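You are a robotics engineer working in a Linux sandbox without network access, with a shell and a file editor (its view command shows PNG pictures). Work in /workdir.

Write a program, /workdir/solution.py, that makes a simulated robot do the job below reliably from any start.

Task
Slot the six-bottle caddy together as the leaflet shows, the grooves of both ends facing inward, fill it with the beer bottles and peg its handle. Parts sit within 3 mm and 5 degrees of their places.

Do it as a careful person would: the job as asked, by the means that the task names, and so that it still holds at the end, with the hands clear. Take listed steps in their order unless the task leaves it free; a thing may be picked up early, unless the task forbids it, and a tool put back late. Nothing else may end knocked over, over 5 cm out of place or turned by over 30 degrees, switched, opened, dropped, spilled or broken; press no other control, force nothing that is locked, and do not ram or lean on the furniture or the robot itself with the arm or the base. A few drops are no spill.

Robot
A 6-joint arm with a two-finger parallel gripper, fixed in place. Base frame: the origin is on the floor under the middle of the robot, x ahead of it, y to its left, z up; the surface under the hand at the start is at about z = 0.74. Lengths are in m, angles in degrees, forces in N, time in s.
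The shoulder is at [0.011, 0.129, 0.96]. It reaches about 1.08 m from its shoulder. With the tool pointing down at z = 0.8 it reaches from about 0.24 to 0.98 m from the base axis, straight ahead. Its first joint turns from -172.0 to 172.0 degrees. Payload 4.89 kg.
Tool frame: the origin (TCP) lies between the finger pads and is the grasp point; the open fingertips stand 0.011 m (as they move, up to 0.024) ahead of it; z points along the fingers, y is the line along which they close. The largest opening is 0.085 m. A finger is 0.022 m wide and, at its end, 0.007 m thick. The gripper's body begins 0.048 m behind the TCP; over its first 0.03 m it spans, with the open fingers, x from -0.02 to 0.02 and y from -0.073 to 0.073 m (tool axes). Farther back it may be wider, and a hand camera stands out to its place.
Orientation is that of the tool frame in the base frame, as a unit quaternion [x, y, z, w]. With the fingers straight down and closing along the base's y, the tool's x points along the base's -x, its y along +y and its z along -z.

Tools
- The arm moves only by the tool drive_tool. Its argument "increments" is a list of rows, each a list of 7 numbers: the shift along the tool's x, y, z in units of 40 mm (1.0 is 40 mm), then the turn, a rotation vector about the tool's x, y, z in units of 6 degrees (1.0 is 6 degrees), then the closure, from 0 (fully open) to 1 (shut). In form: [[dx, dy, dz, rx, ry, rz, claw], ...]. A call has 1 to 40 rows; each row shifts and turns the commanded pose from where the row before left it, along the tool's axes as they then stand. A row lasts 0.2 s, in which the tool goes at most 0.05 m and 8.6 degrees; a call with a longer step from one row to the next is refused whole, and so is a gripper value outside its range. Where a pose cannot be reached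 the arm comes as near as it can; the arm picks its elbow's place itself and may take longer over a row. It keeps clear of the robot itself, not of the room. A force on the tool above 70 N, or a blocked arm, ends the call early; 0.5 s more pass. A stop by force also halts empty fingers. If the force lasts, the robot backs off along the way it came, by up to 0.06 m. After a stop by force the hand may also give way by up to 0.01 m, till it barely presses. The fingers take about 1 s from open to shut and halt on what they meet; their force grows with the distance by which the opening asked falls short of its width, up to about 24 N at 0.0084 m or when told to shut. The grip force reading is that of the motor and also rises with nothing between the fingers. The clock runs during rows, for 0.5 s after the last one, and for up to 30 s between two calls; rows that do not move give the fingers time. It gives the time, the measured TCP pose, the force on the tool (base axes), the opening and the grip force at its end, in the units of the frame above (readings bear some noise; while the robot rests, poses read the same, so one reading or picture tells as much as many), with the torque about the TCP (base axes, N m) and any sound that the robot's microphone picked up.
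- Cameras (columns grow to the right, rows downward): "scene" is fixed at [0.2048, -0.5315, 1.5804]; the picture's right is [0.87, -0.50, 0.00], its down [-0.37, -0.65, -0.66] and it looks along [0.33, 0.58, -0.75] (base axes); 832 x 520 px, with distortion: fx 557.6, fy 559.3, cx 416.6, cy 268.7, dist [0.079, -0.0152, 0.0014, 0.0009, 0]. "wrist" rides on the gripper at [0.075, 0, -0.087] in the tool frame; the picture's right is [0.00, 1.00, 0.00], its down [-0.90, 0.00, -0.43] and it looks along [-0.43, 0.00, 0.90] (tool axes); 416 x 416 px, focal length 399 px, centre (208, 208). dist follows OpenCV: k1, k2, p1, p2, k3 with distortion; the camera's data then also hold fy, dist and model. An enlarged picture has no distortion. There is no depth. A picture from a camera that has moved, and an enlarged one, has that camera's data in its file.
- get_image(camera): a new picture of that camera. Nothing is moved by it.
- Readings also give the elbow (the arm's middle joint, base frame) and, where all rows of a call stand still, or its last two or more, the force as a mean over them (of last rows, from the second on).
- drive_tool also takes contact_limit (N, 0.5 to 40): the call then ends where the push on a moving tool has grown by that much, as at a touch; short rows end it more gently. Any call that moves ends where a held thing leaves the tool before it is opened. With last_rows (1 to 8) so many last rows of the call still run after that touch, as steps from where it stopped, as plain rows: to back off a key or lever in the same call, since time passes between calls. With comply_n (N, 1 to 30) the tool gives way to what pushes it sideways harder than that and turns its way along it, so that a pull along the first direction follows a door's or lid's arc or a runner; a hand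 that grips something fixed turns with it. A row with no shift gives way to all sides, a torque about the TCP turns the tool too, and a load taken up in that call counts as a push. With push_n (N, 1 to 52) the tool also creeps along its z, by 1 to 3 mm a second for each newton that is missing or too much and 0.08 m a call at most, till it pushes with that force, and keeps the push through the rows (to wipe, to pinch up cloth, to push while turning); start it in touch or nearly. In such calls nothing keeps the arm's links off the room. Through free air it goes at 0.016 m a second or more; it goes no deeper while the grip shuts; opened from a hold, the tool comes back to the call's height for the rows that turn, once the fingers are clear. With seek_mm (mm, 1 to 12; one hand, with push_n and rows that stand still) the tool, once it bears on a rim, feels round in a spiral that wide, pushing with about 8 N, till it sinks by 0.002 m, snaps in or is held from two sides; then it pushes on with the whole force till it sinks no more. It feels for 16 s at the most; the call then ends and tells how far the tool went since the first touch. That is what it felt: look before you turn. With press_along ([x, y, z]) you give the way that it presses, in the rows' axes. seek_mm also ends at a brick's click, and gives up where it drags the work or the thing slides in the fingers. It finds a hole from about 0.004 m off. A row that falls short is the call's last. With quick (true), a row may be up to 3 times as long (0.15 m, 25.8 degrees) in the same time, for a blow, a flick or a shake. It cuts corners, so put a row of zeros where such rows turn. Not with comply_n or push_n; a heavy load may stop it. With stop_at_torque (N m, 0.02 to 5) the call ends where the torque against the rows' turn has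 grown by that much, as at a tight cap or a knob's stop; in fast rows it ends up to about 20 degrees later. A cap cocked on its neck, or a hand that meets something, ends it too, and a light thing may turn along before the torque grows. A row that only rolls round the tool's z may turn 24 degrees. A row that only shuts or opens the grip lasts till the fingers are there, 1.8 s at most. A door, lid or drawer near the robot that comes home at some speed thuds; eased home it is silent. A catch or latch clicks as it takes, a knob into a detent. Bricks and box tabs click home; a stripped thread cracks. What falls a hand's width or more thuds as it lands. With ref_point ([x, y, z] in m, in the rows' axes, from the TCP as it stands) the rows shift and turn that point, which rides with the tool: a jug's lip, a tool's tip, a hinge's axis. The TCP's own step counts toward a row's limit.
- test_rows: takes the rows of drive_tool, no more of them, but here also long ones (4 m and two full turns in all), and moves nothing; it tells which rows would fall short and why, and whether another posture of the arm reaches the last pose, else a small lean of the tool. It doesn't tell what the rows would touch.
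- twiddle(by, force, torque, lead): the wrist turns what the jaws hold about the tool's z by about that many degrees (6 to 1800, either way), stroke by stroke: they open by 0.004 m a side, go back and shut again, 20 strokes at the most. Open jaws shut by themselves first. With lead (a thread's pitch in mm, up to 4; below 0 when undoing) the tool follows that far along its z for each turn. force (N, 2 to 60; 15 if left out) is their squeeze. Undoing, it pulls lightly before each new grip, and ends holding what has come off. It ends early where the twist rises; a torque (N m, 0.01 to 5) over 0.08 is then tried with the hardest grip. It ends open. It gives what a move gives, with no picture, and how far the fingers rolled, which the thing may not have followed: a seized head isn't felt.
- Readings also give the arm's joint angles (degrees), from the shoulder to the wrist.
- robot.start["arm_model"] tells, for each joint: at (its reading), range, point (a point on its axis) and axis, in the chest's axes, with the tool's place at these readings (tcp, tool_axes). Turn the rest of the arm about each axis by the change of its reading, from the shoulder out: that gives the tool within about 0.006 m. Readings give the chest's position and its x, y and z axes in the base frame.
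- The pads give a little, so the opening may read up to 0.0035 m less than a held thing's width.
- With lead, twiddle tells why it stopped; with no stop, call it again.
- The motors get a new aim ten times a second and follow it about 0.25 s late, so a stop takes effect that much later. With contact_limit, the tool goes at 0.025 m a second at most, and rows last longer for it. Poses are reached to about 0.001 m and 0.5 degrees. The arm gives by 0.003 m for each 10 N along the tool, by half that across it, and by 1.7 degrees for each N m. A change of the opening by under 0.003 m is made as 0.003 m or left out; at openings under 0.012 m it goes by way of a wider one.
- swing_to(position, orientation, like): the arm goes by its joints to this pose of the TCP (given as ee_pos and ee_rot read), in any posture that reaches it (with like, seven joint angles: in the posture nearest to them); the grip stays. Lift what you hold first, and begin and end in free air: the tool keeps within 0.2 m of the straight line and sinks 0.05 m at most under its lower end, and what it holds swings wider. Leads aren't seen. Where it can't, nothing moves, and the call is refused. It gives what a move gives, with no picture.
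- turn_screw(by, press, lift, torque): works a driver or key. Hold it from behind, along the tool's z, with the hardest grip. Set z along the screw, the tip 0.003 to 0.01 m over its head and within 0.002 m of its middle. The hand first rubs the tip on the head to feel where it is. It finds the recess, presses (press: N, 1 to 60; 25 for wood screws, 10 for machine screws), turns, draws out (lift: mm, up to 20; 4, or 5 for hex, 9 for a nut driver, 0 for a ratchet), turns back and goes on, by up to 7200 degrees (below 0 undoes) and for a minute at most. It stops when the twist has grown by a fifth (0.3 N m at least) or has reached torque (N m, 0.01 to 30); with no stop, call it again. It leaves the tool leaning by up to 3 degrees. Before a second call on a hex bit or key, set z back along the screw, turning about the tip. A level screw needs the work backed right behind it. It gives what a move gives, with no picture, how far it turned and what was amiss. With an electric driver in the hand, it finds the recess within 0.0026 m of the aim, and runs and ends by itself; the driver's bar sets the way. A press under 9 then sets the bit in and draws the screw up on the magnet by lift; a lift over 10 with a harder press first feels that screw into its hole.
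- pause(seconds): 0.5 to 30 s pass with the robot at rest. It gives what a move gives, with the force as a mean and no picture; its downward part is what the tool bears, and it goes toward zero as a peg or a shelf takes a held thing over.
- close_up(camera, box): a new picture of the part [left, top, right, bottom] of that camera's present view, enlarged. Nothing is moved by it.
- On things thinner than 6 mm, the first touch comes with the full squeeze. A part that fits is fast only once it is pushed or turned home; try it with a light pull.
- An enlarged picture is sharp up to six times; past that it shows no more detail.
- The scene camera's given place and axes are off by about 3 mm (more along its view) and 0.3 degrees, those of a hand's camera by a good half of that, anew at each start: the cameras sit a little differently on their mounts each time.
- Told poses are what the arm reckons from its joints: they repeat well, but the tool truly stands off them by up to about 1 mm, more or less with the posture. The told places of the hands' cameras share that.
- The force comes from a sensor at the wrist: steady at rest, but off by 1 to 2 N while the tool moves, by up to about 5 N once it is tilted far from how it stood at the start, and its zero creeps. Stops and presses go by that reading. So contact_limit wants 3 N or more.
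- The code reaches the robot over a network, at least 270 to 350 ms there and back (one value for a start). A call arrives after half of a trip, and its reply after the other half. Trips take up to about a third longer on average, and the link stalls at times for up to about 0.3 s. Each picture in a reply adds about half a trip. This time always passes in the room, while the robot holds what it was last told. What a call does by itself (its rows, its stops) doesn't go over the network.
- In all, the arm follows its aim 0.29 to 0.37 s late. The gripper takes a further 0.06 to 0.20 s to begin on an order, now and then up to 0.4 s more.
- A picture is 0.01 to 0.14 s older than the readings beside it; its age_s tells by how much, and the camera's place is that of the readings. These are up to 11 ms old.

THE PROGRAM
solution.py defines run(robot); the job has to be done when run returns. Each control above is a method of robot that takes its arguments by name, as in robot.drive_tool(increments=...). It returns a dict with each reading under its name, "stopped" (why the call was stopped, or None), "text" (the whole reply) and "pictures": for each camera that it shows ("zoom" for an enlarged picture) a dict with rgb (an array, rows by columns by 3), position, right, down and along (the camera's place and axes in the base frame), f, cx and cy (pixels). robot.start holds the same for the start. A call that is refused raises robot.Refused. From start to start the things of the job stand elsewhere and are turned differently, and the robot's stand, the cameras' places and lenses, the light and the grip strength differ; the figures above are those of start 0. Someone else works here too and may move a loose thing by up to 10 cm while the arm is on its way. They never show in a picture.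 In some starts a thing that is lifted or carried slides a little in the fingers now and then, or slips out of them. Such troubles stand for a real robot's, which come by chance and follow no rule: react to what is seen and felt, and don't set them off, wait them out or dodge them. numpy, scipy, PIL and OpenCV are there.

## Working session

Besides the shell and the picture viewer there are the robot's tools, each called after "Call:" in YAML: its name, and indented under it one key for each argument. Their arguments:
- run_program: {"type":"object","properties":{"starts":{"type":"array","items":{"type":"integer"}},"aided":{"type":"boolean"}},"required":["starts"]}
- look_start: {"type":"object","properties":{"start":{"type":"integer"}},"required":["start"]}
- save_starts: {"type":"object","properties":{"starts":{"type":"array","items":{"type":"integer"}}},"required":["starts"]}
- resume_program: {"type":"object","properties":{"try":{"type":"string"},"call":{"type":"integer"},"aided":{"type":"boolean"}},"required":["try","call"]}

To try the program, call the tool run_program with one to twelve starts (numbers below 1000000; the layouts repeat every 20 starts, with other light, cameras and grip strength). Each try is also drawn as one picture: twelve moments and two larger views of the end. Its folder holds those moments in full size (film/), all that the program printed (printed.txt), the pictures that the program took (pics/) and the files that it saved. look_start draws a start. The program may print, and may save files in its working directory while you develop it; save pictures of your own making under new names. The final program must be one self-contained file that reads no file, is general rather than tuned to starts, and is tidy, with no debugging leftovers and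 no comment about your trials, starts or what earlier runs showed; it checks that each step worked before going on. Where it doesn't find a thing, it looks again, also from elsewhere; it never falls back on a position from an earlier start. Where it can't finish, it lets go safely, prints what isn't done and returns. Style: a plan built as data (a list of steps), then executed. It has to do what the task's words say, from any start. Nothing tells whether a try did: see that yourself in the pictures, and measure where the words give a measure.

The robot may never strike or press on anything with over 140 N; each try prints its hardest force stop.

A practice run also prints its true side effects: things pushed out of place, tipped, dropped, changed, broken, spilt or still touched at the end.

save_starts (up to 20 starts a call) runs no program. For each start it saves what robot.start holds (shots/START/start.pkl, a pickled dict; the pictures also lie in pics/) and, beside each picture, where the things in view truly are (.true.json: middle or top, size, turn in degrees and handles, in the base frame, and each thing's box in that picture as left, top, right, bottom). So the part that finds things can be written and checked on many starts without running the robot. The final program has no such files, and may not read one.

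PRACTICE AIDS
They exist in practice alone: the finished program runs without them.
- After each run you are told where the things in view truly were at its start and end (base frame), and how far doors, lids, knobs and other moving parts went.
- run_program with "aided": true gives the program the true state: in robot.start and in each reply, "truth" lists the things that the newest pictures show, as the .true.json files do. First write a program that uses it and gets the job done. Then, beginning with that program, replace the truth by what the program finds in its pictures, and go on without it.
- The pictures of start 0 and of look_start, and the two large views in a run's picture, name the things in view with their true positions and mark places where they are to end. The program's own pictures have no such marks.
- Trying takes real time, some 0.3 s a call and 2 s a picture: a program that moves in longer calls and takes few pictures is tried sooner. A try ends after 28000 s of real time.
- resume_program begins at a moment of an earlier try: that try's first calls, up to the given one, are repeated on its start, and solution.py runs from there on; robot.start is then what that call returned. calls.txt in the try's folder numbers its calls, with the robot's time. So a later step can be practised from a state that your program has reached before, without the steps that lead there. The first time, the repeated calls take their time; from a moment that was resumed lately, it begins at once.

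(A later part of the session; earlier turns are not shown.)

```bash
cd /workdir && ls && wc -l src/*.py dev/* && cat dev/build.sh && cat src/a_geometry.py src/b_shapes.py
```

```text
__pycache__
dev
pics
runs
shots
solution.py
src
src_v1
start0
view
   68 src/a_geometry.py
  204 src/b_shapes.py
  212 src/c_vision.py
  150 src/d_arm.py
   99 src/e_room.py
   69 src/f_parts.py
  226 src/g1_site.py
  254 src/g2_job.py
   26 src/h_plan.py
   48 dev/base.py
    6 dev/build.sh
   22 dev/cal1.py
   16 dev/cal2.py
   16 dev/crop.py
   79 dev/debug.py
   82 dev/dims.py
   42 dev/feas.py
   22 dev/lib.py
   19 dev/show.py
   40 dev/t1.py
   35 dev/t2.py
   43 dev/t3.py
   17 dev/t4.py
   19 dev/t5.py
   40 dev/tcommon.py
   18 dev/tips.py
   34 dev/util.py
 1906 total
#!/bin/bash
# usage: build.sh [last step] [run folder, step to resume]
cd /workdir; cat src/[a-h]*.py dev/debug.py $EXTRA > solution.py
echo "LAST=${1:-99}" >> solution.py
if [ -n "$2" ]; then echo "RESUME=('$2',$3)" >> solution.py; grep -E "^(STEP $3 |END)" runs/$2/log.txt | head -1; else echo "RESUME=None" >> solution.py; fi
python3 -m py_compile solution.py
"""Builds the six-bottle caddy, fills it and pegs its handle.

Lengths are in mm and angles in degrees; a pose is a 4 x 4 matrix.
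"""
from dataclasses import dataclass
from functools import lru_cache
from itertools import islice, product

import cv2
import numpy as np
from numpy.linalg import inv as inverse
from scipy.spatial import ConvexHull
from scipy.spatial.transform import Rotation


# ---------------------------------------------------------------- poses

def pose(x=0.0, y=0.0, z=0.0, yaw=0.0):
    return motion([x, y, z, 0, 0, yaw])


def motion(v):
    """The pose of a shift v[:3] and a rotation vector v[3:]."""
    T = np.eye(4)
    T[:3, :3] = cv2.Rodrigues(np.radians(np.array(v[3:6], float)))[0]
    T[:3, 3] = v[:3]
    return T


def vector(T):
    return np.r_[T[:3, 3], Rotation.from_matrix(T[:3, :3]).as_rotvec(degrees=True)]


def apply(T, points):
    return np.asarray(points, float) @ T[:3, :3].T + T[:3, 3]


def shifted(T, shift):
    moved = T.copy()
    moved[:3, 3] += shift
    return moved


def along(T, x=0.0, y=0.0, z=0.0):
    """T shifted along its own axes."""
    return T @ pose(x, y, z)


def heading(T):
    return np.degrees(np.arctan2(T[1, 0], T[0, 0]))


def levelled(T):
    return pose(*T[:3, 3], heading(T))


def about_frame(frame, v):
    """The motion v, given in that frame, as one in the base frame."""
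    return frame @ motion(v) @ inverse(frame)


def unit(v):
    return v / np.linalg.norm(v, axis=-1, keepdims=True)


UP = np.array([0.0, 0.0, 1.0])


# ---------------------------------------------------------------- shapes

ROUNDING = 1.2


class Shape:
    """Straight edges and round sections about z to look for, and convex solids that block and hide.

    An edge is its two end points and, on a box, the normals of its two faces scaled by their widths.
    """

    def __init__(self):
        self.edges, self.tubes, self.solids = [], [], []
        self.skin = np.zeros((0, 3))

    def line(self, *points):
        self.edges += [np.array([a, b, (0, 0, 0), (0, 0, 0)], float) for a, b in zip(points, points[1:])]
        return self

    def loop(self, *points):
        return self.line(*points, points[0])

    def rim(self, xs, ys, z):
        return self.loop((xs[0], ys[0], z), (xs[1], ys[0], z), (xs[1], ys[1], z), (xs[0], ys[1], z))

    def ring(self, radius, z, x=0.0, y=0.0):
        return self.loop(*(circle(radius * 1.005, z, 24) + [x, y, 0]))

    def solid(self, points):
        hull = ConvexHull(points)
        self.solids.append(np.unique(hull.equations.round(6), axis=0))
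        sides = hull.points[np.concatenate([hull.simplices[:, pair] for pair in ([0, 1], [1, 2], [2, 0])])]
        skin = np.concatenate([self.skin, hull.points, spaced(sides, 7.0)[0]])
        self.skin = skin[np.unique(np.floor(skin / 6), axis=0, return_index=True)[1]]
        return self

    def block(self, xs, ys, zs):
        return self.solid(list(product(xs, ys, zs)))

    def box(self, xs, ys, zs):
        """A block with its twelve edges."""
        spans = np.array([xs, ys, zs], float)
        sizes = np.diff(spans)[:, 0]
        for (run, a, b), i, j in product(((0, 1, 2), (1, 2, 0), (2, 0, 1)), (0, 1), (0, 1)):
            edge = np.zeros((4, 3))
            edge[:2, run], edge[:2, a], edge[:2, b] = spans[run], spans[a, i], spans[b, j]
            edge[2, a], edge[3, b] = (2 * i - 1) * sizes[b], (2 * j - 1) * sizes[a]
            self.edges.append(edge)
        return self.block(xs, ys, zs)

    def tube(self, low, high, outlined=True):
        """A round section between two (radius, z) pairs."""
        if outlined:
            self.tubes.append((low, high))
        return self.solid(np.concatenate([circle(*low, 12), circle(*high, 12)]))

    def add(self, other, T):
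        self.edges += [np.r_[apply(T, edge[:2]), edge[2:] @ T[:3, :3].T] for edge in other.edges]
        self.solids += [planes @ inverse(T) for planes in other.solids]
        self.skin = np.concatenate([self.skin, apply(T, other.skin)])
        return self

    def outline(self, spacing, eye):
        """Points, with tangents, along the edges and the round sections' outlines as seen from eye.

        A box's edges are rounded; those that lie within its outline count only between two well-seen faces.
        """
        edges = np.reshape(self.edges, (-1, 4, 3))
        plain = ~edges[:, 2].any(1)
        ends, faces = edges[~plain, :2], edges[~plain, 2:]
        widths = np.einsum("efk,ek->ef", faces, unit(eye - ends.mean(1)))
        outer = widths.prod(1) < 0
        shares = np.where(outer[:, None], np.abs(widths / np.linalg.norm(faces, axis=2))[:, ::-1], 1)
        inset = ROUNDING * np.einsum("ef,efk->ek", 1 - unit(shares), unit(faces))
        edges = [*edges[plain, :2], *(ends - inset[:, None])[outer | (widths.min(1) > 9)]]
        for low, high in self.tubes:
            slope = (high[0] - low[0]) / (high[1] - low[1])
            share = (low[0] + slope * (eye[2] - low[1])) / max(np.hypot(*eye[:2]), 1e-6)
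            if abs(share) < 0.9:
                for a in np.arctan2(eye[1], eye[0]) + np.arccos(share) * np.array([-1, 1]):
                    edges.append(np.array([(r * np.cos(a), r * np.sin(a), z) for r, z in (low, high)]))
        return spaced(np.array(edges), spacing)


def spaced(edges, spacing):
    """Points along the edges, their tangents, and how many points share the edge of each."""
    spans = edges[:, 1] - edges[:, 0]
    counts = np.maximum(1, (np.linalg.norm(spans, axis=1) / spacing).astype(int))
    index = np.repeat(np.arange(len(edges)), counts)
    share = (np.arange(len(index)) - np.repeat(np.cumsum(counts) - counts, counts) + 0.5) / counts[index]
    return edges[index, 0] + share[:, None] * spans[index], unit(spans)[index], counts[index]


def circle(radius, z, count):
    turn = np.arange(count) * 2 * np.pi / count
    return np.column_stack([radius * np.cos(turn), radius * np.sin(turn), np.full(count, z)])


def about(half, middle=0.0):
    return middle - half, middle + half


TABLE_Z, FLOOR_Z, TRAY_Z = 740.0, 758.0, 760.0
END_X, GROOVE_Y, NOTCH_X, PEG_X = 102.3, 65.75, 33.6, 116.3
TENON, SHOULDER, HOLE_Z, END_TOP = 15.0, 90.0, 178.0, 203.0
HANDLE_HALF, HANDLE_HEIGHT = 130.3, 19.6


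def floor_shape():
    """Origin: the middle of the top face; x runs from end to end."""
    shape = Shape().rim(about(123.1), about(85), 0).block(about(123), about(85), (-18, 0))
    for x in (-END_X, END_X):
        shape.rim(about(6.2, x), about(45.3), 0)
    return shape.rim(about(93.5), about(4.85), 0)


def end_shape():
    """Origin: where the tenon meets the board; the grooves face +x."""
    shape, t = Shape(), 5.8
    half = [(56, SHOULDER), (25, 165.7), (25, 191.8), (14.8, END_TOP)]
    profile = half + [(-y, z) for y, z in half[::-1]]
    for x in (-t, t):
        shape.line(*[(x, y, z) for y, z in profile])
        shape.loop(*[(x, y * 8.05, HOLE_Z + z * 10.7) for y, z in ((-1, -1), (1, -1), (1, 1), (-1, 1))])
    for side in (-1, 1):
        near, far = side * (GROOVE_Y - 3.55), side * (GROOVE_Y + 3.55)
        top = [(-t, side * 56), (-t, side * 79), (t, side * 79), (t, far), (0.5, far), (0.5, near), (t, near),
               (t, side * 56)]
        shape.line(*[(x, y, SHOULDER) for x, y in top])
        for x, y in top[1:4] + top[6:7]:
            shape.line((x, y, 0), (x, y, SHOULDER))
        shape.line((-t, side * 14.8, END_TOP), (t, side * 14.8, END_TOP))
    shape.block(about(t), about(79), (0, SHOULDER)).block(about(t), about(45), (-TENON, 0))
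    shape.solid([(x, y, z) for x in (-t, t) for y, z in profile[:2] + profile[-2:]])
    return shape.solid([(x, y, z) for x in (-t, t) for y, z in profile[1:-1]])


def long_divider_shape():
    """Origin: the middle of the top edge; the notches open upward."""
    shape, ys = Shape().box(about(92.7), about(4.35), (-66, 0)), about(4.35)
    for x in (*about(5.3, -NOTCH_X), *about(5.3, NOTCH_X)):
        shape.line((x, ys[0], -30), (x, ys[0], 0), (x, ys[1], 0), (x, ys[1], -30))
    return shape


def handle_shape():
    """Origin: the middle of the top face."""
    shape = Shape().box(about(HANDLE_HALF), about(7.3), (-HANDLE_HEIGHT, 0))
    return shape.ring(4.05, 0, -PEG_X).ring(4.05, 0, PEG_X)


def bottle_shape():
    """Origin: the middle of the cap's top."""
    shape = Shape().ring(14.6, -5.5).tube((14.6, -6), (12.8, 0), False)
    profile = [(26, -166), (26, -85), (23, -67), (15.2, -48), (13.2, -33), (11.5, -6)]
    for low, high in zip(profile, profile[1:]):
        shape.tube(low, high)
    return shape


def peg_shape():
    """Origin: the middle of the head's top."""
    shape = Shape().ring(5.1, 0).tube((6.5, -1.5), (5.1, 0), False)
    return shape.tube((6.5, -28), (6.5, -1.5)).tube((3.5, -43.5), (3.5, -28))


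FLOOR, END, LONG_DIVIDER = floor_shape(), end_shape(), long_divider_shape()
HANDLE, BOTTLE, PEG = handle_shape(), bottle_shape(), peg_shape()
SLAT = Shape().box(about(100.4), about(2.85), (-28, 0))
SHORT_DIVIDER = Shape().box(about(61.1), about(4.35), (-60, 0))
TRAY = Shape().rim(about(154), about(144), 0).block(about(154), about(144), (TABLE_Z - TRAY_Z, 0))
TABLE = Shape().block((330, 1500), about(1200), (-40, 0))


def fingertip(opening):
    """How far the fingertips stand ahead of the TCP."""
    return float(np.interp(opening, [0, 15, 30, 45, 60, 85], [24, 23.8, 22.8, 21, 18.2, 11]))


@lru_cache(maxsize=None)
def fingers(opening, margin=0.0):
    """The fingers and their links in the tool frame."""
    shape, gap, tip = Shape(), opening / 2 - margin / 2, fingertip(opening) + margin
    wide, back = np.interp(opening, [10, 40, 85], [64, 68, 69]), np.interp(opening, [10, 40, 85], [-64, -72, -87])
    finger = [(gap, tip), (gap + 7.5 + margin, tip), (gap + 13 + margin, tip - 14), (gap + 13 + margin, tip - 40),
              (gap, tip - 40)]
    inner = [(gap, tip - 37), (gap + 17, tip - 37), (gap + 17, tip - 48), (20, -80), (6, -80), (6, -58)]
    outer = [(gap + 15, tip - 37), (gap + 33, tip - 41), (gap + 34, tip - 47), (wide, back + 3), (wide, back - 7),
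             (30, -95), (gap + 10, tip - 50)]
    for side, (half, profile) in product((-1, 1), ((11, finger), (19.5, inner), (14, outer))):
        shape.solid([(x, side * y, z) for x in about(half + margin) for y, z in profile])
    return shape


def palm_shape():
    """The gripper's body with its camera, in the tool frame."""
    shape = Shape().block(about(20), about(42), (-85, -48)).tube((40, -200), (40, -76), False)
    shape.block((-59, -35), about(22), (-122, -78)).block((30, 85), about(7), (-130, -98))
    return shape.block((58, 103), about(15), (-118, -73))


PALM = palm_shape()
```

```bash
cd /workdir && cat src/c_vision.py src/d_arm.py
```

```text
# ---------------------------------------------------------------- pictures

class View:
    """One picture with the pose that the robot tells for its camera."""

    def __init__(self, picture):
        self.rgb = np.asarray(picture["rgb"])
        self.f, self.centre = picture["f"], np.array([picture["cx"], picture["cy"]])
        axes = np.column_stack([picture[k] for k in ("right", "down", "along")])
        self.told = np.eye(4)
        self.told[:3, :3] = Rotation.from_matrix(axes).as_matrix()
        self.told[:3, 3] = np.array(picture["position"]) * 1000
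        self.camera, self.tool, self.blockers = self.told, None, []
        self.size = np.array(self.rgb.shape[1::-1])
        self.tone = cv2.GaussianBlur(np.sqrt(self.rgb.astype(np.float32) + 8), (0, 0), 0.7)

    def pixels(self, local):
        return self.centre + self.f * local[..., :2] / np.maximum(local[..., 2:], 1.0)

    def project(self, points):
        return self.pixels(apply(inverse(self.camera), points))

    def inside(self, pixels, margin=4):
        return np.all((pixels > margin) & (pixels < self.size - margin), axis=-1)

    def sample(self, pixels, image=None):
        """The picture's values on a 2-d grid of pixels."""
        grid = (pixels - 0.5).astype(np.float32)
        return cv2.remap(self.tone if image is None else image, grid[..., 0], grid[..., 1],
                         cv2.INTER_LINEAR, borderMode=cv2.BORDER_REPLICATE)


def hidden(points, eye, bodies, margin):
    """Which points lie behind one of the bodies, (shape, pose) pairs, seen from eye, by more than the margin."""
    result = np.zeros(len(points), bool)
    for shape, T in bodies:
        inv = inverse(T)
        start, ray = apply(inv, points), apply(inv, eye) - apply(inv, points)
        for planes in shape.solids:
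            depth = start @ planes[:, :3].T + planes[:, 3] + margin
            rate = ray @ planes[:, :3].T
            cut = -depth / np.where(np.abs(rate) < 1e-9, 1e-9, rate)
            enter = np.where(rate < 0, cut, 0).max(1)
            leave = np.where(rate >= 0, cut, 1).min(1)
            result |= np.maximum(enter, 0) < np.minimum(leave, 1)
    return result


def visible_edges(view, shape, T, blockers, spacing=5):
    """Points on the shape's edges that the view shows: shape points, pixels, pixel normals, mm per pixel, weights."""
    local = inverse(view.camera) @ T
    scale = max(np.linalg.norm(local[:3, 3]), 150.0) / view.f
    points, tangents, counts = shape.outline(spacing * scale, inverse(local)[:3, 3])
    seen = apply(local, points)
    pixels = view.pixels(seen)
    along = view.pixels(apply(local, points + tangents)) - pixels
    scales = seen[:, 2] / view.f
    weights = 0.5 / np.sqrt(np.maximum(counts, 3)) / ((0.12 + 3e-4 * seen[:, 2]) ** 2 + (0.35 * scales) ** 2)
    keep = view.inside(pixels) & (seen[:, 2] > 20) & (np.linalg.norm(along, axis=1) * scales > 0.25)
    for bodies, margin in (([(shape, T)], 1.1), ([*blockers, *view.blockers], 0.2)):
        keep[keep] = ~hidden(apply(T, points[keep]), view.camera[:3, 3], bodies, margin)
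    along = unit(along[keep])
    return points[keep], pixels[keep], np.column_stack([-along[:, 1], along[:, 0]]), scales[keep], weights[keep]


def find_edges(view, pixels, normals, reach):
    """The offset along each normal of the likeliest picture edge within reach, and its strength."""
    step = max(0.5, reach.max() / 40)
    count = int(np.ceil((reach.max() + 2) / step))
    offsets = np.arange(-count, count + 1) * step
    tangents = np.column_stack([normals[:, 1], -normals[:, 0]])
    line = pixels[:, None] + offsets[None, :, None] * normals[:, None]
    profile = np.mean([view.sample(line + s * tangents[:, None]) for s in (-3, -1.5, 0, 1.5, 3)], axis=0)
    slope = np.linalg.norm(profile[:, 2:] - profile[:, :-2], axis=2) / (2 * step)
    left, mid, right = slope[:, :-2], slope[:, 1:-1], slope[:, 2:]
    offsets = offsets[2:-2]
    near = np.exp(-1.5 * (offsets / reach[:, None]) ** 2) * (np.abs(offsets) <= reach[:, None])
    score = np.where((mid >= left) & (mid > right), np.sqrt(mid) * near, 0)
    rows, best = np.arange(len(pixels)), score.argmax(1)
    a, b, c = left[rows, best], mid[rows, best], right[rows, best]
    fine = np.clip(0.5 * (a - c) / np.minimum(a - 2 * b + c, -1e-6), -0.5, 0.5)
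    return offsets[best] + fine * step, np.where(score[rows, best] > 0, b, 0)


@dataclass
class Fit:
    """Fitted values and how sure they are; for each sighting, the edge points in view and those that agree."""
    values: np.ndarray
    spread: np.ndarray
    shown: np.ndarray
    agreed: np.ndarray
    pose: np.ndarray = None

    def support(self, which=slice(None)):
        return self.agreed[which].sum() / (self.shown[which].sum() + 3)


def adjust(sightings, blockers, sigmas, reaches):
    """Finds the values that lay model edges on picture edges.

    A sighting is (view, shape, place); place(values) is the shape's pose as that view sees it.
    sigmas tell how far each value may be from zero, reaches how far (mm) each round looks.
    """
    sigmas = np.array(sigmas, float)
    free = np.flatnonzero(sigmas > 0)
    values, spread = np.zeros(len(sigmas)), sigmas.copy()
    for reach in reaches:
        found = []
        for k, (view, shape, place) in enumerate(sightings):
            fellows = [(s, at(values)) for v, s, at in sightings if v is view and at is not place]
            points, pixels, normals, scales, weights = visible_edges(view, shape, place(values), [*blockers, *fellows])
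            if len(points):
                offsets, strength = find_edges(view, pixels, normals, np.maximum(reach / scales, 1.5))
                goal = (pixels * normals).sum(1) + offsets
                found.append((view, place, points, normals, goal, scales, weights, strength, np.full(len(goal), k)))
        if not found:
            return Fit(values, spread, np.zeros(len(sightings)), np.zeros(len(sightings)))

        def misses(v):
            return np.concatenate([((view.project(apply(place(v), points)) * normals).sum(1) - goal) * scales
                                   for view, place, points, normals, goal, scales, *_ in found])

        scales, weights, strength, owner = (np.concatenate([f[k] for f in found]) for k in (5, 6, 7, 8))
        trust = np.clip((strength - 0.04) / 0.2, 0, 1)
        noise = np.hypot(0.15, 0.35 * scales)
        miss = misses(values)
        slopes = np.column_stack([(misses(values + 0.01 * np.eye(len(values))[k]) - miss) / 0.01 for k in free])
        change = np.zeros(len(free))
        for width in (1.0, 0.6, 0.4, 0.3, 0.3, 0.3):
            rest = miss + slopes @ change
            weight = weights * trust / (1 + (rest / np.maximum(width * reach, noise)) ** 2) ** 2
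            normal = slopes.T @ (slopes * weight[:, None]) + np.diag(sigmas[free] ** -2)
            change = -np.linalg.solve(normal, slopes.T @ (weight * miss) + values[free] / sigmas[free] ** 2)
        values[free] += change
    spread[free] = np.sqrt(np.diag(np.linalg.inv(normal)))
    agree = (np.abs(miss + slopes @ change) < np.hypot(0.5, 0.8 * scales)) * np.clip(2 * trust, 0, 1)
    return Fit(values, spread, *(np.bincount(owner, w, len(sightings)) for w in (np.ones(len(owner)), agree)))


NEAR, WIDE = (2.5, 1.5, 1, 0.8), (8, 5, 3, 2, 1.2, 0.8)


def fit_pose(views, shape, guess, sigmas, blockers=(), reaches=WIDE):
    """The pose near guess at which the shape matches the views; sigmas are in level axes along its heading."""
    def place(values):
        return about_frame(levelled(guess), values) @ guess

    fit = adjust([(view, shape, place) for view in views], blockers, sigmas, reaches)
    fit.pose = place(fit.values)
    return fit


def edge_field(view, xs, ys, z, cell):
    """How strongly and in which direction edges run on the level z, as doubled-angle vectors on a grid."""
    fine = [(v[:, None] + np.array([-1, 0, 1]) * cell / 3).ravel().astype(np.float32) for v in (xs, ys)]
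    to_camera = inverse(view.camera).astype(np.float32)
    pixels = view.pixels(fine[0][:, None, None] * to_camera[:3, 0] + fine[1][None, :, None] * to_camera[:3, 1]
                         + z * to_camera[:3, 2] + to_camera[:3, 3])
    image = view.sample(pixels)
    dx, dy = cv2.Sobel(image, -1, 0, 1, scale=0.125), cv2.Sobel(image, -1, 1, 0, scale=0.125)
    xx, yy, xy = (np.einsum("ijk,ijk->ij", a, b) for a, b in ((dx, dx), (dy, dy), (dx, dy)))
    weight = view.inside(pixels) / (xx + yy + 0.06)
    doubled = np.dstack([(yy - xx) * weight, -2 * xy * weight]).astype(np.float32)
    return cv2.GaussianBlur(doubled, (0, 0), 2.0)[1::3, 1::3]


def search(views, shape, stances, xs, ys, cell, count=6):
    """The poses, out of the stances moved anywhere within xs and ys, at which the views best show the shape."""
    pad = int(max(np.abs(apply(T, shape.skin)[:, :2]).max() for T in stances) / cell) + 2
    grid = [np.arange(low - pad * cell, high + (pad + 1) * cell, cell) for low, high in (xs, ys)]
    rows, columns = (len(g) - 2 * pad for g in grid)
    middle = np.array([np.mean(xs), np.mean(ys), 0])
    fields, found = {}, []
    for stance in stances:
        score, T = np.zeros((rows, columns), np.float32), shifted(stance, middle)
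        for view in views:
            eye = view.camera[:3, 3]
            points, tangents, _ = shape.outline(2.5 * cell, apply(inverse(T), eye))
            points, tangents = apply(T, points), tangents @ T[:3, :3].T
            keep = ~hidden(points, eye, [(shape, T)], 1.1)
            for point, tangent in zip(points[keep], tangents[keep]):
                level = round(point[2] / cell) * cell
                if (view, level) not in fields:
                    fields[view, level] = edge_field(view, *grid, level, cell)
                slant = (point - eye) / (point[2] - eye[2])
                i, j = np.clip(np.round((point - middle + slant * (level - point[2]))[:2] / cell).astype(int) + pad,
                               0, 2 * pad)
                angle = 2 * np.arctan2(*(tangent - slant * tangent[2])[1::-1])
                patch = fields[view, level][i:i + rows, j:j + columns]
                score += patch[..., 0] * np.float32(np.cos(angle)) + patch[..., 1] * np.float32(np.sin(angle))
        peaks = np.argwhere(score == cv2.dilate(score, np.ones((7, 7))))
        for i, j in peaks[np.argsort(-score[tuple(peaks.T)])[:count]]:
            found.append((score[i, j], shifted(stance, [grid[0][i + pad], grid[1][j + pad], 0])))
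    best = []
    for _, T in sorted(found, key=lambda pair: -pair[0]):
        if len(best) < count and all(travel(shape, T, other) > 4 * cell for other in best):
            best.append(T)
    return best


def travel(shape, A, B):
    """The farthest that any point of the shape lies apart between two poses."""
    return np.linalg.norm(apply(A, shape.skin) - apply(B, shape.skin), axis=1).max()


def spot(views, shape, stances, xs, ys, cell, sigmas, blockers=(), count=6):
    """Fits of the shape at the likeliest places within xs and ys, the best first."""
    fits = [fit_pose(views, shape, T, sigmas, blockers, [r for r in WIDE if r <= 2 * cell])
            for T in search(views, shape, stances, xs, ys, cell, count)]
    return sorted(fits, key=lambda fit: -fit.agreed.sum() * fit.support())


# ---------------------------------------------------------------- the arm

DOWN = np.diag([-1.0, 1.0, -1.0, 1.0])
MOUNT = np.array([[0, -0.9027, -0.4303, 75.0], [1, 0, 0, 0], [0, -0.4303, 0.9027, -87.4], [0, 0, 0, 1]])
BASE = np.array([60.0, 0.0, 960.0])
UPPER_ARM, FOREARM, WRIST_SIDE, WRIST_STEP, HAND_LENGTH = 425.0, 392.0, 134.0, 99.8, 242.0
LINK_RADIUS, FULL_OPENING, SENSOR_BACK = 55.0, 85.0, 142.0


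def tool_pose(position, yaw=0.0, lean=0.0):
    """Fingers down, closing along the yawed y, the camera at -x; a lean above zero points them away from it."""
    return pose(*position, yaw) @ DOWN @ motion([0, 0, 0, 0, -lean, 0])


def wrist_axes(position, pointing):
    """The wrist's place from the base, the axis of the shoulder and that of the middle wrist joint."""
    wrist = position - HAND_LENGTH * pointing - BASE
    swing = np.arctan2(wrist[1], wrist[0]) - np.arcsin(min(1.0, WRIST_SIDE / np.hypot(*wrist[:2])))
    across = np.array([-np.sin(swing), np.cos(swing), 0])
    return wrist, across, unit(np.cross(pointing, across))


def roll(T):
    """The last joint's angle."""
    middle = wrist_axes(T[:3, 3], T[:3, 2])[2]
    return np.degrees(np.arctan2(middle @ T[:3, 1], -middle @ T[:3, 0]))


def rolled(position, pointing, angle):
    """The tool pose with the last joint at that angle."""
    T, x = pose(*position), -wrist_axes(position, pointing)[2]
    T[:3, :3] = np.column_stack([x, np.cross(pointing, x), pointing])
    return T @ pose(yaw=angle)


def skeleton(T):
    """The corners of the arm from the shoulder to the hand; None where the pose is out of easy reach."""
    wrist, across, middle = wrist_axes(T[:3, 3], T[:3, 2])
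    tip, ahead = wrist - WRIST_STEP * middle, np.cross(across, UP)
    span = np.hypot(tip @ ahead, tip[2])
    if not 230 < span < 806 or tip @ ahead < 90 or abs(roll(T)) > 168 or abs(across @ T[:3, 2]) > 0.9:
        return None
    rise = np.arctan2(tip[2], tip @ ahead) + np.arccos((UPPER_ARM ** 2 + span ** 2 - FOREARM ** 2) / (2 * UPPER_ARM * span))
    elbow, side = UPPER_ARM * (np.cos(rise) * ahead + np.sin(rise) * UP), WRIST_SIDE * across
    return BASE + np.array([side, elbow + side, elbow, tip - side, tip, wrist, wrist + 60 * T[:3, 2]])


def robot_bodies(T, opening):
    """The whole robot as it hides things from a camera that stands apart."""
    links, corners = Shape(), skeleton(T)
    if corners is not None:
        cube = np.array(list(product(about(LINK_RADIUS), repeat=3)))
        for a, b in zip(corners, corners[1:]):
            links.solids.append(ConvexHull(np.concatenate([a + cube, b + cube])).equations)
    return [(fingers(round(opening), 2.0), T), (PALM, T), (links, np.eye(4))]


def between(A, B, step=40.0, turn=7.0):
    """Evenly spaced poses after A up to B."""
    change = vector(inverse(A) @ B)
    count = max(1, int(np.ceil(max(np.linalg.norm(change[:3]) / step, np.linalg.norm(change[3:]) / turn))))
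    return [A @ motion(change * k / count) for k in range(1, count + 1)]


def arc(A, B):
    """Poses after A up to B that swing round the base and keep the last joint within its range."""
    def state(T):
        out = T[:3, 3] - BASE
        return np.r_[np.hypot(*out[:2]), np.arctan2(out[1], out[0]), out[2], roll(T), T[:3, 2]]

    a, b = state(A), state(B)
    count = int(np.linalg.norm((b - a) / [30, 30 / a[0], 30, 6, 0.1, 0.1, 0.1])) + 1
    states = (a + (b - a) * k / count for k in range(1, count))
    return [rolled(BASE + [s[0] * np.cos(s[1]), s[0] * np.sin(s[1]), s[2]], unit(s[4:]), s[3]) for s in states] + [B]


class Arm:
    """Moves the tool and takes pictures; poses are in the frame in which the hand camera is placed."""

    def __init__(self, robot):
        self.robot, self.reply = robot, {}
        self.pose, self.offset = np.eye(4), np.zeros(3)
        self.hand_fix, self.scene_fix = np.eye(4), np.eye(4)
        self.asked = FULL_OPENING
        self.scene = robot.start["pictures"]["scene"]
        self.note(robot.start)
        self.hand_view(robot.start["pictures"]["wrist"], 1.0)

    def note(self, reply):
        self.pose = self.pose.copy()
        if list(reply["ee_rot"]) != list(self.reply.get("ee_rot", ())):
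            self.pose[:3, :3] = Rotation.from_quat(reply["ee_rot"]).as_matrix()
        self.pose[:3, 3] = np.array(reply["ee_pos"]) * 1000 + self.offset
        self.force = np.array(reply["contact_force"])
        self.torque = reply["wrist_torque"] + np.cross(self.pose[:3, 2] * SENSOR_BACK / 1000, self.force)
        self.width, self.reply = reply["width"] * 1000, reply

    def drive(self, path, **options):
        """Runs the tool through the poses of path, one row each; tells why it stopped early, if it did."""
        claw = float(np.clip(1 - self.asked / FULL_OPENING, 0, 1))
        rows = [[*map(float, vector(inverse(a) @ b) / [40, 40, 40, 6, 6, 6]), claw]
                for a, b in zip([self.pose] + path, path)]
        for first in range(0, len(rows), 40):
            self.note(self.robot.drive_tool(increments=rows[first:first + 40], **options))
            if self.reply["stopped"]:
                break
        return self.reply["stopped"]

    def move(self, target, step=10.0, **options):
        return self.drive(between(self.pose, target, step, step / 4), **options)

    def shift(self, offset, step=10.0, **options):
        return self.move(shifted(self.pose, offset), step, **options)

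    def grip(self, opening):
        self.asked = opening
        self.drive([self.pose])

    def hand_view(self, picture, gain=0.2):
        view = View(picture)
        view.camera, view.tool = view.told @ self.hand_fix, view.told @ inverse(MOUNT)
        view.blockers = [(fingers(round(self.width), 2.0), view.tool)]
        self.offset += gain * (view.tool[:3, 3] - np.array(self.reply["ee_pos"]) * 1000 - self.offset)
        self.pose = view.tool
        return view

    def zoom(self, camera, pixels, size, least):
        """An enlarged picture of the square round the pixels, in a picture of that size."""
        low, high = pixels.min(0), pixels.max(0)
        side = int(np.clip((high - low).max() * 1.1, least, min(size)))
        corner = np.clip((low + high - side) / 2, 0, np.array(size) - side).astype(int)
        return self.robot.close_up(camera=camera, box=[*map(int, corner), *map(int, corner + side)])["pictures"]["zoom"]

    def look(self, points=None, least=110):
        """A picture from the hand camera, enlarged round the points if there are any."""
        if points is None:
            return self.hand_view(self.robot.get_image(camera="wrist")["pictures"]["wrist"])
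        local = apply(inverse(self.pose @ MOUNT @ self.hand_fix), points)
        pixels = np.clip(208 + 399.2 * local[:, :2] / np.maximum(local[:, 2:], 1), 0, 416)
        return self.hand_view(self.zoom("wrist", pixels, (416, 416), least))

    def look_from_afar(self, points):
        """An enlarged picture of the points from the scene camera."""
        whole = View(self.scene)
        whole.camera = self.scene_fix @ whole.told
        view = View(self.zoom("scene", whole.project(points), whole.size, 80))
        view.camera, view.blockers = self.scene_fix @ view.told, robot_bodies(self.pose, self.width)
        return view
```

```bash
cd /workdir && cat src/e_room.py src/f_parts.py src/g1_site.py
```

```text
# ---------------------------------------------------------------- routes

CRUISE_Z = 1010.0


@dataclass(eq=False)
class Thing:
    shape: Shape
    pose: np.ndarray
    kind: object = None
    seat: np.ndarray = None


class Room:
    """What stands where, and ways for the hand through it; a load is a thing with its pose in the tool frame."""

    def __init__(self):
        self.things = [Thing(TABLE, pose(z=TABLE_Z))]

    def add(self, *fields):
        self.things.append(Thing(*fields))
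        return self.things[-1]

    def bodies(self, *but):
        return [(thing.shape, thing.pose) for thing in self.things if thing not in but]

    def gaps(self, poses, opening, load=None, but=(), most=40.0):
        """For each tool pose, how far robot and load stay from everything; below zero in touch or out of reach."""
        skin = np.concatenate([PALM.skin, fingers(round(opening)).skin]
                              + ([apply(load[1], load[0].shape.skin)] if load else []))
        bodies = [(shape, inverse(T), apply(T, shape.skin))
                  for shape, T in self.bodies(*but, *(load or ())[:1])]
        lows, highs = (np.array([pick(points, axis=0) for _, _, points in bodies]) for pick in (np.min, np.max))
        result = np.full(len(poses), most)
        for k, T in enumerate(poses):
            corners = skeleton(T)
            if corners is None:
                result[k] = -1000
                continue
            links = spaced(np.stack([corners[2:-1], corners[3:]], 1), 30.0)[0]
            for points, radius in ((apply(T, skin), 0), (links, LINK_RADIUS)):
                reach = most + radius
                for b in np.flatnonzero(np.all((lows < points.max(0) + reach) & (highs > points.min(0) - reach), 1)):
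                    near = points[np.all((points > lows[b] - reach) & (points < highs[b] + reach), 1)]
                    local = apply(bodies[b][1], near).T
                    for planes in bodies[b][0].solids if len(near) else ():
                        result[k] = min(result[k], (planes[:, :3] @ local + planes[:, 3:]).max(0).min() - radius)
        return result

    def route(self, start, goal, opening, load=None):
        """Rows from start to goal, high above the table where the reach allows, and slower close to things."""
        ends = self.gaps([start, goal], opening, load)
        if ends[1] < 0:
            return None
        for stops in self.detours(start, goal, load):
            path = [start]
            for stop in stops + [goal]:
                path += arc(path[-1], stop) if travel(PALM, path[-1], stop) > 0.01 else []
            if any(skeleton(T) is None for T in path[1:]):
                continue
            gaps = self.gaps(path, opening, load)
            aside = np.array([[np.hypot(*(T - end)[:2, 3]) + abs(roll(T) - roll(end)) for end in (start, goal)]
                              for T in path])
            if np.all(gaps >= np.minimum(15, (np.minimum(ends - 1, 1.5) + 0.3 * aside).min(1))):
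                steps = np.clip(np.minimum(gaps[:-1], gaps[1:]), 8, 40)
                return [T for a, b, step in zip(path, path[1:], steps) for T in between(a, b, step, step / 5)] + [goal]
        return None

    def detours(self, start, goal, load):
        """Lists of stops between start and goal, the plainest first."""
        if travel(PALM, start, goal) < 100:
            yield []
        skin = np.concatenate([fingers(0).skin] + ([apply(load[1], load[0].shape.skin)] if load else []))
        hang = max(T[2, 3] - apply(T, skin)[:, 2].min() for T in (start, goal))
        lowest = max(start[2, 3], goal[2, 3])
        heights = [*np.arange(CRUISE_Z + hang, lowest, -30), lowest]
        for height, inward in product(heights, (0, 100, 200)):
            first, last = (raised(T, height) for T in (start, goal))
            yield [first, drawn_in(first, height, inward), drawn_in(last, height, inward), last]


def raised(T, height):
    """T lifted toward that height as far as the arm reaches."""
    for z in np.arange(height, T[2, 3], -10):
        if skeleton(lifted := shifted(T, UP * (z - T[2, 3]))) is not None:
            return lifted
    return T


def drawn_in(T, height, least):
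    """T at that height, drawn toward the base by least or as much more as the arm needs."""
    inward = unit((BASE - T[:3, 3]) * [1, 1, 0])
    for way in range(least, 400, 10):
        moved = rolled(T[:3, 3] + inward * way + UP * (height - T[2, 3]), T[:3, 2], roll(T))
        if skeleton(moved) is not None:
            return moved
    return T


# ---------------------------------------------------------------- the parts

@dataclass(eq=False)
class Kind:
    """How one kind of part is handled."""
    name: str
    shape: Shape
    width: float      # between the pads
    opening: float    # of the fingers as they come and go
    grips: list       # tool poses in the part's frame, the best first
    turns: tuple      # turns about z that leave the part the same
    lift: float       # takes it clear of its tray
    tips: np.ndarray  # its leading corners
    push: float       # seats it, in N

    def turned(self, T):
        return [T @ pose(yaw=turn) for turn in self.turns]

    def loose(self, sigmas):
        """The sigmas of a fit, without the turn that a round part does not show."""
        return (*sigmas[:5], sigmas[5] * (self.turns is not ROUND))


def grips(x, depth, leans, yaws=(0,)):
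    """Tool poses with the fingertips that deep below the part's origin."""
    return [along(tool_pose([x, 0, -depth], yaw, lean), z=-fingertip(10)) for lean in leans for yaw in yaws]


def corner_grips(leans):
    """Tool poses that take a lying peg's head with the pads' lowest corners, leaning so far once it is upright."""
    return [along(tool_pose([5, 0, -7], 0, lean), x=11, z=-fingertip(10)) for lean in leans]


def corners(xs, ys, z):
    return np.array(list(product(xs, ys, [z])), float)


ROUND, LEANS = tuple(range(0, 360, 30)), (0, -15, 15, -28, 28)
ENDS = Kind("end", END, 12, 34, grips(0, 42 - END_TOP, (*LEANS, -40, 40), (90, -90)), (0,), 26,
            corners([0], about(45), -TENON), 10)
MAPLE, RED = (Kind(name, SLAT, 6, 22, grips(-28, 15, LEANS), (0, 180), 16, corners(about(100), [0], -28), 5)
              for name in ("maple slat", "red slat"))
LONG = Kind("long divider", LONG_DIVIDER, 9, 26, grips(15, 24, LEANS), (0, 180), 16, corners(about(93), [0], -66), 8)
SHORT = Kind("short divider", SHORT_DIVIDER, 9, 18, grips(20, 12, (-25,)) + grips(-20, 12, (25,)), (0, 180), 16,
             corners(about(40), [0], -60), 5)
BOTTLES = Kind("bottle", BOTTLE, 26.5, 48, grips(0, 22, LEANS), ROUND, 14, corners([0], [0], -166), 8)
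HANDLES = Kind("handle", HANDLE, 14.6, 26, grips(-22, 15, (25, 12, 0)) + grips(-22, 15, (0, -15), (180,)), (0, 180), 20,
               corners([HANDLE_HALF], [0], -HANDLE_HEIGHT / 2), 0)
PEGS = Kind("peg", PEG, 13, 28, grips(0, 10, (0,)) + corner_grips((45, 55, 35, 65)), ROUND, 26,
            corners([0], [0], -43.5), 12)
SECOND_HOLDS = grips(HANDLE_HALF - 65, 15, (0, -15, 15), (180,)) + grips(HANDLE_HALF - 65, 15, (15, 0))

# What each tray holds, in the frame of the middle of its top.
BOARD_TRAY = ([(MAPLE, pose(41, y, 19)) for y in range(-102, 69, 34)]
              + [(LONG, pose(-138, 0, 57, 90)), (SHORT, pose(-94, -73, 51, 90)), (SHORT, pose(-94, 73, 51, 90)),
                 (ENDS, pose(59, 118, 0, -90))])
BOTTLE_TRAY = ([(BOTTLES, pose(x, y, 160)) for y in (18, -58) for x in (-101, -1, 99)]
               + [(HANDLES, pose(-1, 121, 29)), (ENDS, pose(59, -126, 0, 90))])
PEG_HOLES = [pose(x, 78, 28) for x in (-51, 49)]


def assembly(members):
    """One shape out of (shape, pose) pairs."""
    whole = Shape()
    for shape, T in members:
        whole.add(shape, T)
    return whole


# ---------------------------------------------------------------- moving and seeing

class Trouble(Exception):
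    """A step did not work out."""


class Missing(Trouble):
    """A thing is not where it was last known to be."""

    def __init__(self, thing, text):
        super().__init__(text)
        self.thing = thing


# How far a fit may move a thing: three shifts and three turns.
FLAT, AT_REST = (6, 6, 0.5, 0, 0, 3), (1.5, 1.5, 0.3, 0.1, 0.1, 0.5)
IN_HAND, SLID = (1, 0.8, 0.4, 0.2, 0.6, 0.2), (5, 1, 5, 0.3, 4, 0.3)
CADDY, SCENE = (1.5, 1.5, 0.7, 0.08, 0.08, 1), (1.5, 1.5, 1.5, 0.12, 0.12, 0.12)
SIDES = ((0, 0), (60, 0), (-60, 0), (0, -25), (120, 0), (-120, 0))


def vantage(target, distance, yaw, lean=0.0):
    """The tool pose that has the target a little above the middle of the hand camera's picture."""
    T = tool_pose([0, 0, 0], yaw, lean)
    camera = T @ MOUNT
    return shifted(T, target - unit(camera[:3, 2] - 0.15 * camera[:3, 1]) * distance - camera[:3, 3])


class Site:
    """The arm, what it holds and what it knows of the table."""

    def __init__(self, robot):
        self.arm, self.room = Arm(robot), Room()
        self.floor, self.floor_z, self.trays, self.load = None, FLOOR_Z, [], None

    def spare(self, kind):
        return [thing for thing in self.room.things if thing.kind is kind and thing.seat is None]

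    def built(self, *kinds):
        return [thing for thing in self.room.things if thing.seat is not None and (thing.kind in kinds or not kinds)]

    def check(self, stopped):
        """Passes on why a move stopped, unless the part has gone from the fingers."""
        if self.load:
            part, hold = self.load
            if self.arm.width < part.kind.width / 2:
                self.load = None
                raise Missing(part, f"the {part.kind.name} slipped out of the fingers")
            part.pose = self.arm.pose @ hold
        return stopped

    def go(self, goal):
        path = self.room.route(self.arm.pose, goal, self.arm.width, self.load)
        if path is None:
            raise Trouble("no clear way for the hand")
        if self.check(self.arm.drive(path)):
            raise Trouble("the hand met something on its way")

    def shift(self, offset, step=10.0, **options):
        return self.check(self.arm.shift(offset, step, **options))

    def visit(self, target, distance, stances):
        """Takes the hand to each of those vantage poses, given as (yaw, lean), that it can get to."""
        for stance in stances:
            T = vantage(target, distance, *stance)
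            if self.room.gaps([T], self.arm.width, self.load)[0] > 20 and \
                    self.room.route(self.arm.pose, T, self.arm.width, self.load):
                self.go(T)
                yield

    def survey(self):
        """Finds the floor and both trays with what they hold."""
        arm, views = self.arm, []
        self.room, self.trays = Room(), []
        for y in sorted((-280, 90, 460), reverse=bool(arm.pose[1, 3] > 90)):
            self.go(tool_pose([430, y, 1190]))
            views.append(arm.look())
        area = (400, 950), (-550, 700), 4
        fit = spot(views, FLOOR, [pose(z=FLOOR_Z, yaw=a) for a in range(0, 180, 3)], *area, FLAT)[0]
        if fit.support() < 0.4:
            raise Trouble("the caddy's floor was not found")
        outward = fit.pose[:3, 0] @ (fit.pose[:3, 3] - BASE) > 0
        self.floor = self.room.add(FLOOR, fit.pose @ pose(yaw=0 if outward else 180), None, np.eye(4))
        self.room.add(LEAFLET, pose(*fit.pose[:2, 3], TABLE_Z))
        stocks = []
        for contents in (BOARD_TRAY, BOTTLE_TRAY):
            filled = assembly([(TRAY, np.eye(4))] + [(kind.shape, T) for kind, T in contents if kind is not ENDS])
            fit = spot(views, filled, [pose(z=TRAY_Z, yaw=a) for a in range(0, 360, 3)], *area, FLAT)[0]
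            if fit.support() < 0.3:
                raise Trouble("a tray was not found")
            self.trays.append(self.room.add(TRAY, fit.pose))
            stocks.append((filled, [(self.room.add(kind.shape, fit.pose @ T, kind), T) for kind, T in contents]))
        self.calibrate()
        for view in views:
            view.camera = view.told @ arm.hand_fix
        for tray, (filled, stock) in zip(self.trays, stocks):
            guess = pose(*tray.pose[:2, 3], self.floor_z + TRAY_Z - FLOOR_Z, heading(tray.pose))
            tray.pose = fit_pose(views, filled, guess, (3, 3, 0.1, 0, 0, 1)).pose
            for part, T in stock:
                part.pose = tray.pose @ T
        for T in PEG_HOLES:
            self.room.add(PEG, self.trays[1].pose @ T, PEGS)
        self.tell_slats(views)

    def tell_slats(self, views):
        """The two reddest slats are the red ones."""
        def redness(slat):
            points = apply(slat.pose, corners(np.linspace(-80, 80, 9), [0], 0))
            view = min(views, key=lambda v: np.linalg.norm(v.camera[:3, 3] - slat.pose[:3, 3]))
            red, green, blue = np.median(view.sample(view.project(points)[None])[0], axis=0)
            return red / (green + blue)

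        for slat in sorted(self.spare(MAPLE), key=redness)[-2:]:
            slat.kind = RED

    def calibrate(self):
        """Finds how both cameras truly sit, from the floor seen from several sides."""
        arm, floor = self.arm, self.floor.pose
        others = self.room.bodies(self.floor)
        sides = ((340, 0, -25), (430, 60, 18), (370, 100, 0), (370, 0, 0), (430, -60, 18), (370, -100, 0))
        views = [arm.look(apply(floor, FLOOR.skin))
                 for distance, *stance in sides for _ in self.visit(floor[:3, 3], distance, [stance])]

        def seen_by(view):
            return lambda v: view.camera @ inverse(view.told @ motion(v[6:])) @ floor @ motion(v[:6])

        fit = adjust([(view, FLOOR, seen_by(view)) for view in views], others,
                     (5, 5, 2, 0.05, 0.05, 3, 2, 2, 2, 0.25, 0.25, 0.25), WIDE)
        if len(views) < 3 or min(map(fit.support, range(len(views)))) < 0.4:
            raise Trouble("the caddy's floor has moved")
        arm.hand_fix, floor = motion(fit.values[6:]), floor @ motion(fit.values[:6])
        self.floor.pose, self.floor_z = floor, floor[2, 3]
        self.go(tool_pose([380, -np.sign(arm.scene["position"][1]) * 250, 1150]))
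        arm.scene_fix = np.eye(4)
        view = arm.look_from_afar(apply(floor, FLOOR.skin * 1.2))
        fit = spot([view], FLOOR, [shifted(floor, -floor[:3, 3] * [1, 1, 0])], about(25, floor[0, 3]),
                   about(25, floor[1, 3]), 2, (3, 3, 3, 0.3, 0.3, 0.3), others)[0]
        if fit.support() < 0.4:
            raise Trouble("the caddy's floor has moved")
        arm.scene_fix = floor @ inverse(fit.pose)

    def caddy(self, *but):
        """The caddy as far as it is built, as one shape, and everything else."""
        members = [thing for thing in self.built() if thing not in but and thing.kind is not BOTTLES]
        shape = assembly((thing.shape, inverse(self.floor.pose) @ thing.pose) for thing in members)
        return shape, self.room.bodies(*but, *members)

    def move_caddy(self, floor):
        change = floor @ inverse(self.floor.pose)
        for thing in self.built():
            thing.pose = change @ thing.pose

    def sight(self, *loose):
        """Measures the caddy, the held part and the loose (thing, sigmas) against each other with both cameras.

        Tells for each loose thing how well it was seen.
        """
        near = self.arm.look()
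        self.check(None)
        loose = list(loose) + ([(self.load[0], IN_HAND)] if self.load else [])
        points = np.concatenate([apply(thing.pose, thing.shape.skin) for thing, _ in [(self.floor, None), *loose]])
        return self.match(loose, near, self.arm.look_from_afar(points))

    def match(self, loose, near, far):
        things = [thing for thing, _ in loose]
        caddy, others = self.caddy(*things)
        floor = pose(*self.floor.pose[:2, 3], self.floor_z, heading(self.floor.pose))
        pivots = [levelled(thing.pose) for thing in things]
        if self.load:
            pivots[-1] = along(self.arm.pose, z=14)

        def placer(k, pivot, start):
            return lambda v: about_frame(pivot, v[6 * k:6 * k + 6]) @ start

        def from_afar(place):
            return lambda v: about_frame(floor, v[:6]) @ place(v)

        shapes = [caddy] + [thing.shape for thing in things]
        places = [placer(k, *pair) for k, pair in enumerate([(floor, floor), *zip(pivots, (t.pose for t in things))], 1)]
        sightings = [sighting for shape, place in zip(shapes, places)
                     for sighting in ((near, shape, place), (far, shape, from_afar(place)))]
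        sigmas = np.concatenate([SCENE, CADDY, *(thing.kind.loose(s) for thing, s in loose)])
        fit = adjust(sightings, others, sigmas, (3, *NEAR))
        wider = np.r_[sigmas[:-6], things[-1].kind.loose(SLID)] if self.load else sigmas
        other = adjust(sightings, others, wider, (12, *WIDE))
        gain = (other.agreed - fit.agreed).reshape(-1, 2).sum(1) / (fit.shown.reshape(-1, 2).sum(1) + 40)
        if gain.sum() > 0.1:
            fit = other
        if fit.support(slice(2)) < 0.6:
            raise Missing(self.floor, "the caddy is not where it was")
        poses = [place(fit.values) for place in places]
        self.move_caddy(poses[0])
        for thing, T in zip(things, poses[1:]):
            thing.pose = T
        if self.load:
            self.load = things[-1], inverse(self.arm.pose) @ poses[-1]
        return [fit.support(slice(2 * k, 2 * k + 2)) for k in range(1, len(shapes))]

    def find_caddy(self):
        """Looks for the caddy round its last place, from one side after another."""
        arm, floor = self.arm, self.floor.pose
        stances = [pose(z=self.floor_z, yaw=heading(floor) + a) for a in range(-45, 46, 3)]
        for _ in self.visit(floor[:3, 3], 520, SIDES):
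            caddy, others = self.caddy()
            views = [arm.look(), arm.look_from_afar(apply(floor, caddy.skin * [2, 2.4, 1]))]
            fit = spot(views, caddy, stances, about(140, floor[0, 3]), about(140, floor[1, 3]), 3, FLAT, others)[0]
            if fit.support() > 0.55:
                return self.move_caddy(fit.pose)
        raise Trouble("the caddy was not found again")

    def find_peg(self, peg):
        """Looks for a peg that stands or lies on the table, round its last place and then round its tray."""
        arm, tray = self.arm, self.trays[1].pose
        level = self.floor_z + TABLE_Z - FLOOR_Z
        stances = [pose(z=level + 43.5)] + [pose(z=level + 6.5, yaw=a) @ motion([0, 0, 0, 0, 90, 0]) for a in range(0, 360, 20)]
        ring = [apply(tray, [x, y, 0]) for x, y in ((0, -170), (170, -150), (180, 0), (170, 150), (-170, -150), (-180, 0),
                                                    (-170, 150), (0, 170))]
        for x, y, _ in ring:
            for _ in islice(self.visit(np.array([x, y, level]), 400, SIDES), 1):
                view, others = arm.look(), self.room.bodies(peg, self.room.things[0])
                for fit in spot([view], PEG, stances, about(130, x), about(130, y), 2, FLAT, others, 8):
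                    if self.is_peg(view, fit) and self.confirm_peg(peg, fit.pose):
                        return
        raise Trouble("a peg was not found")
```

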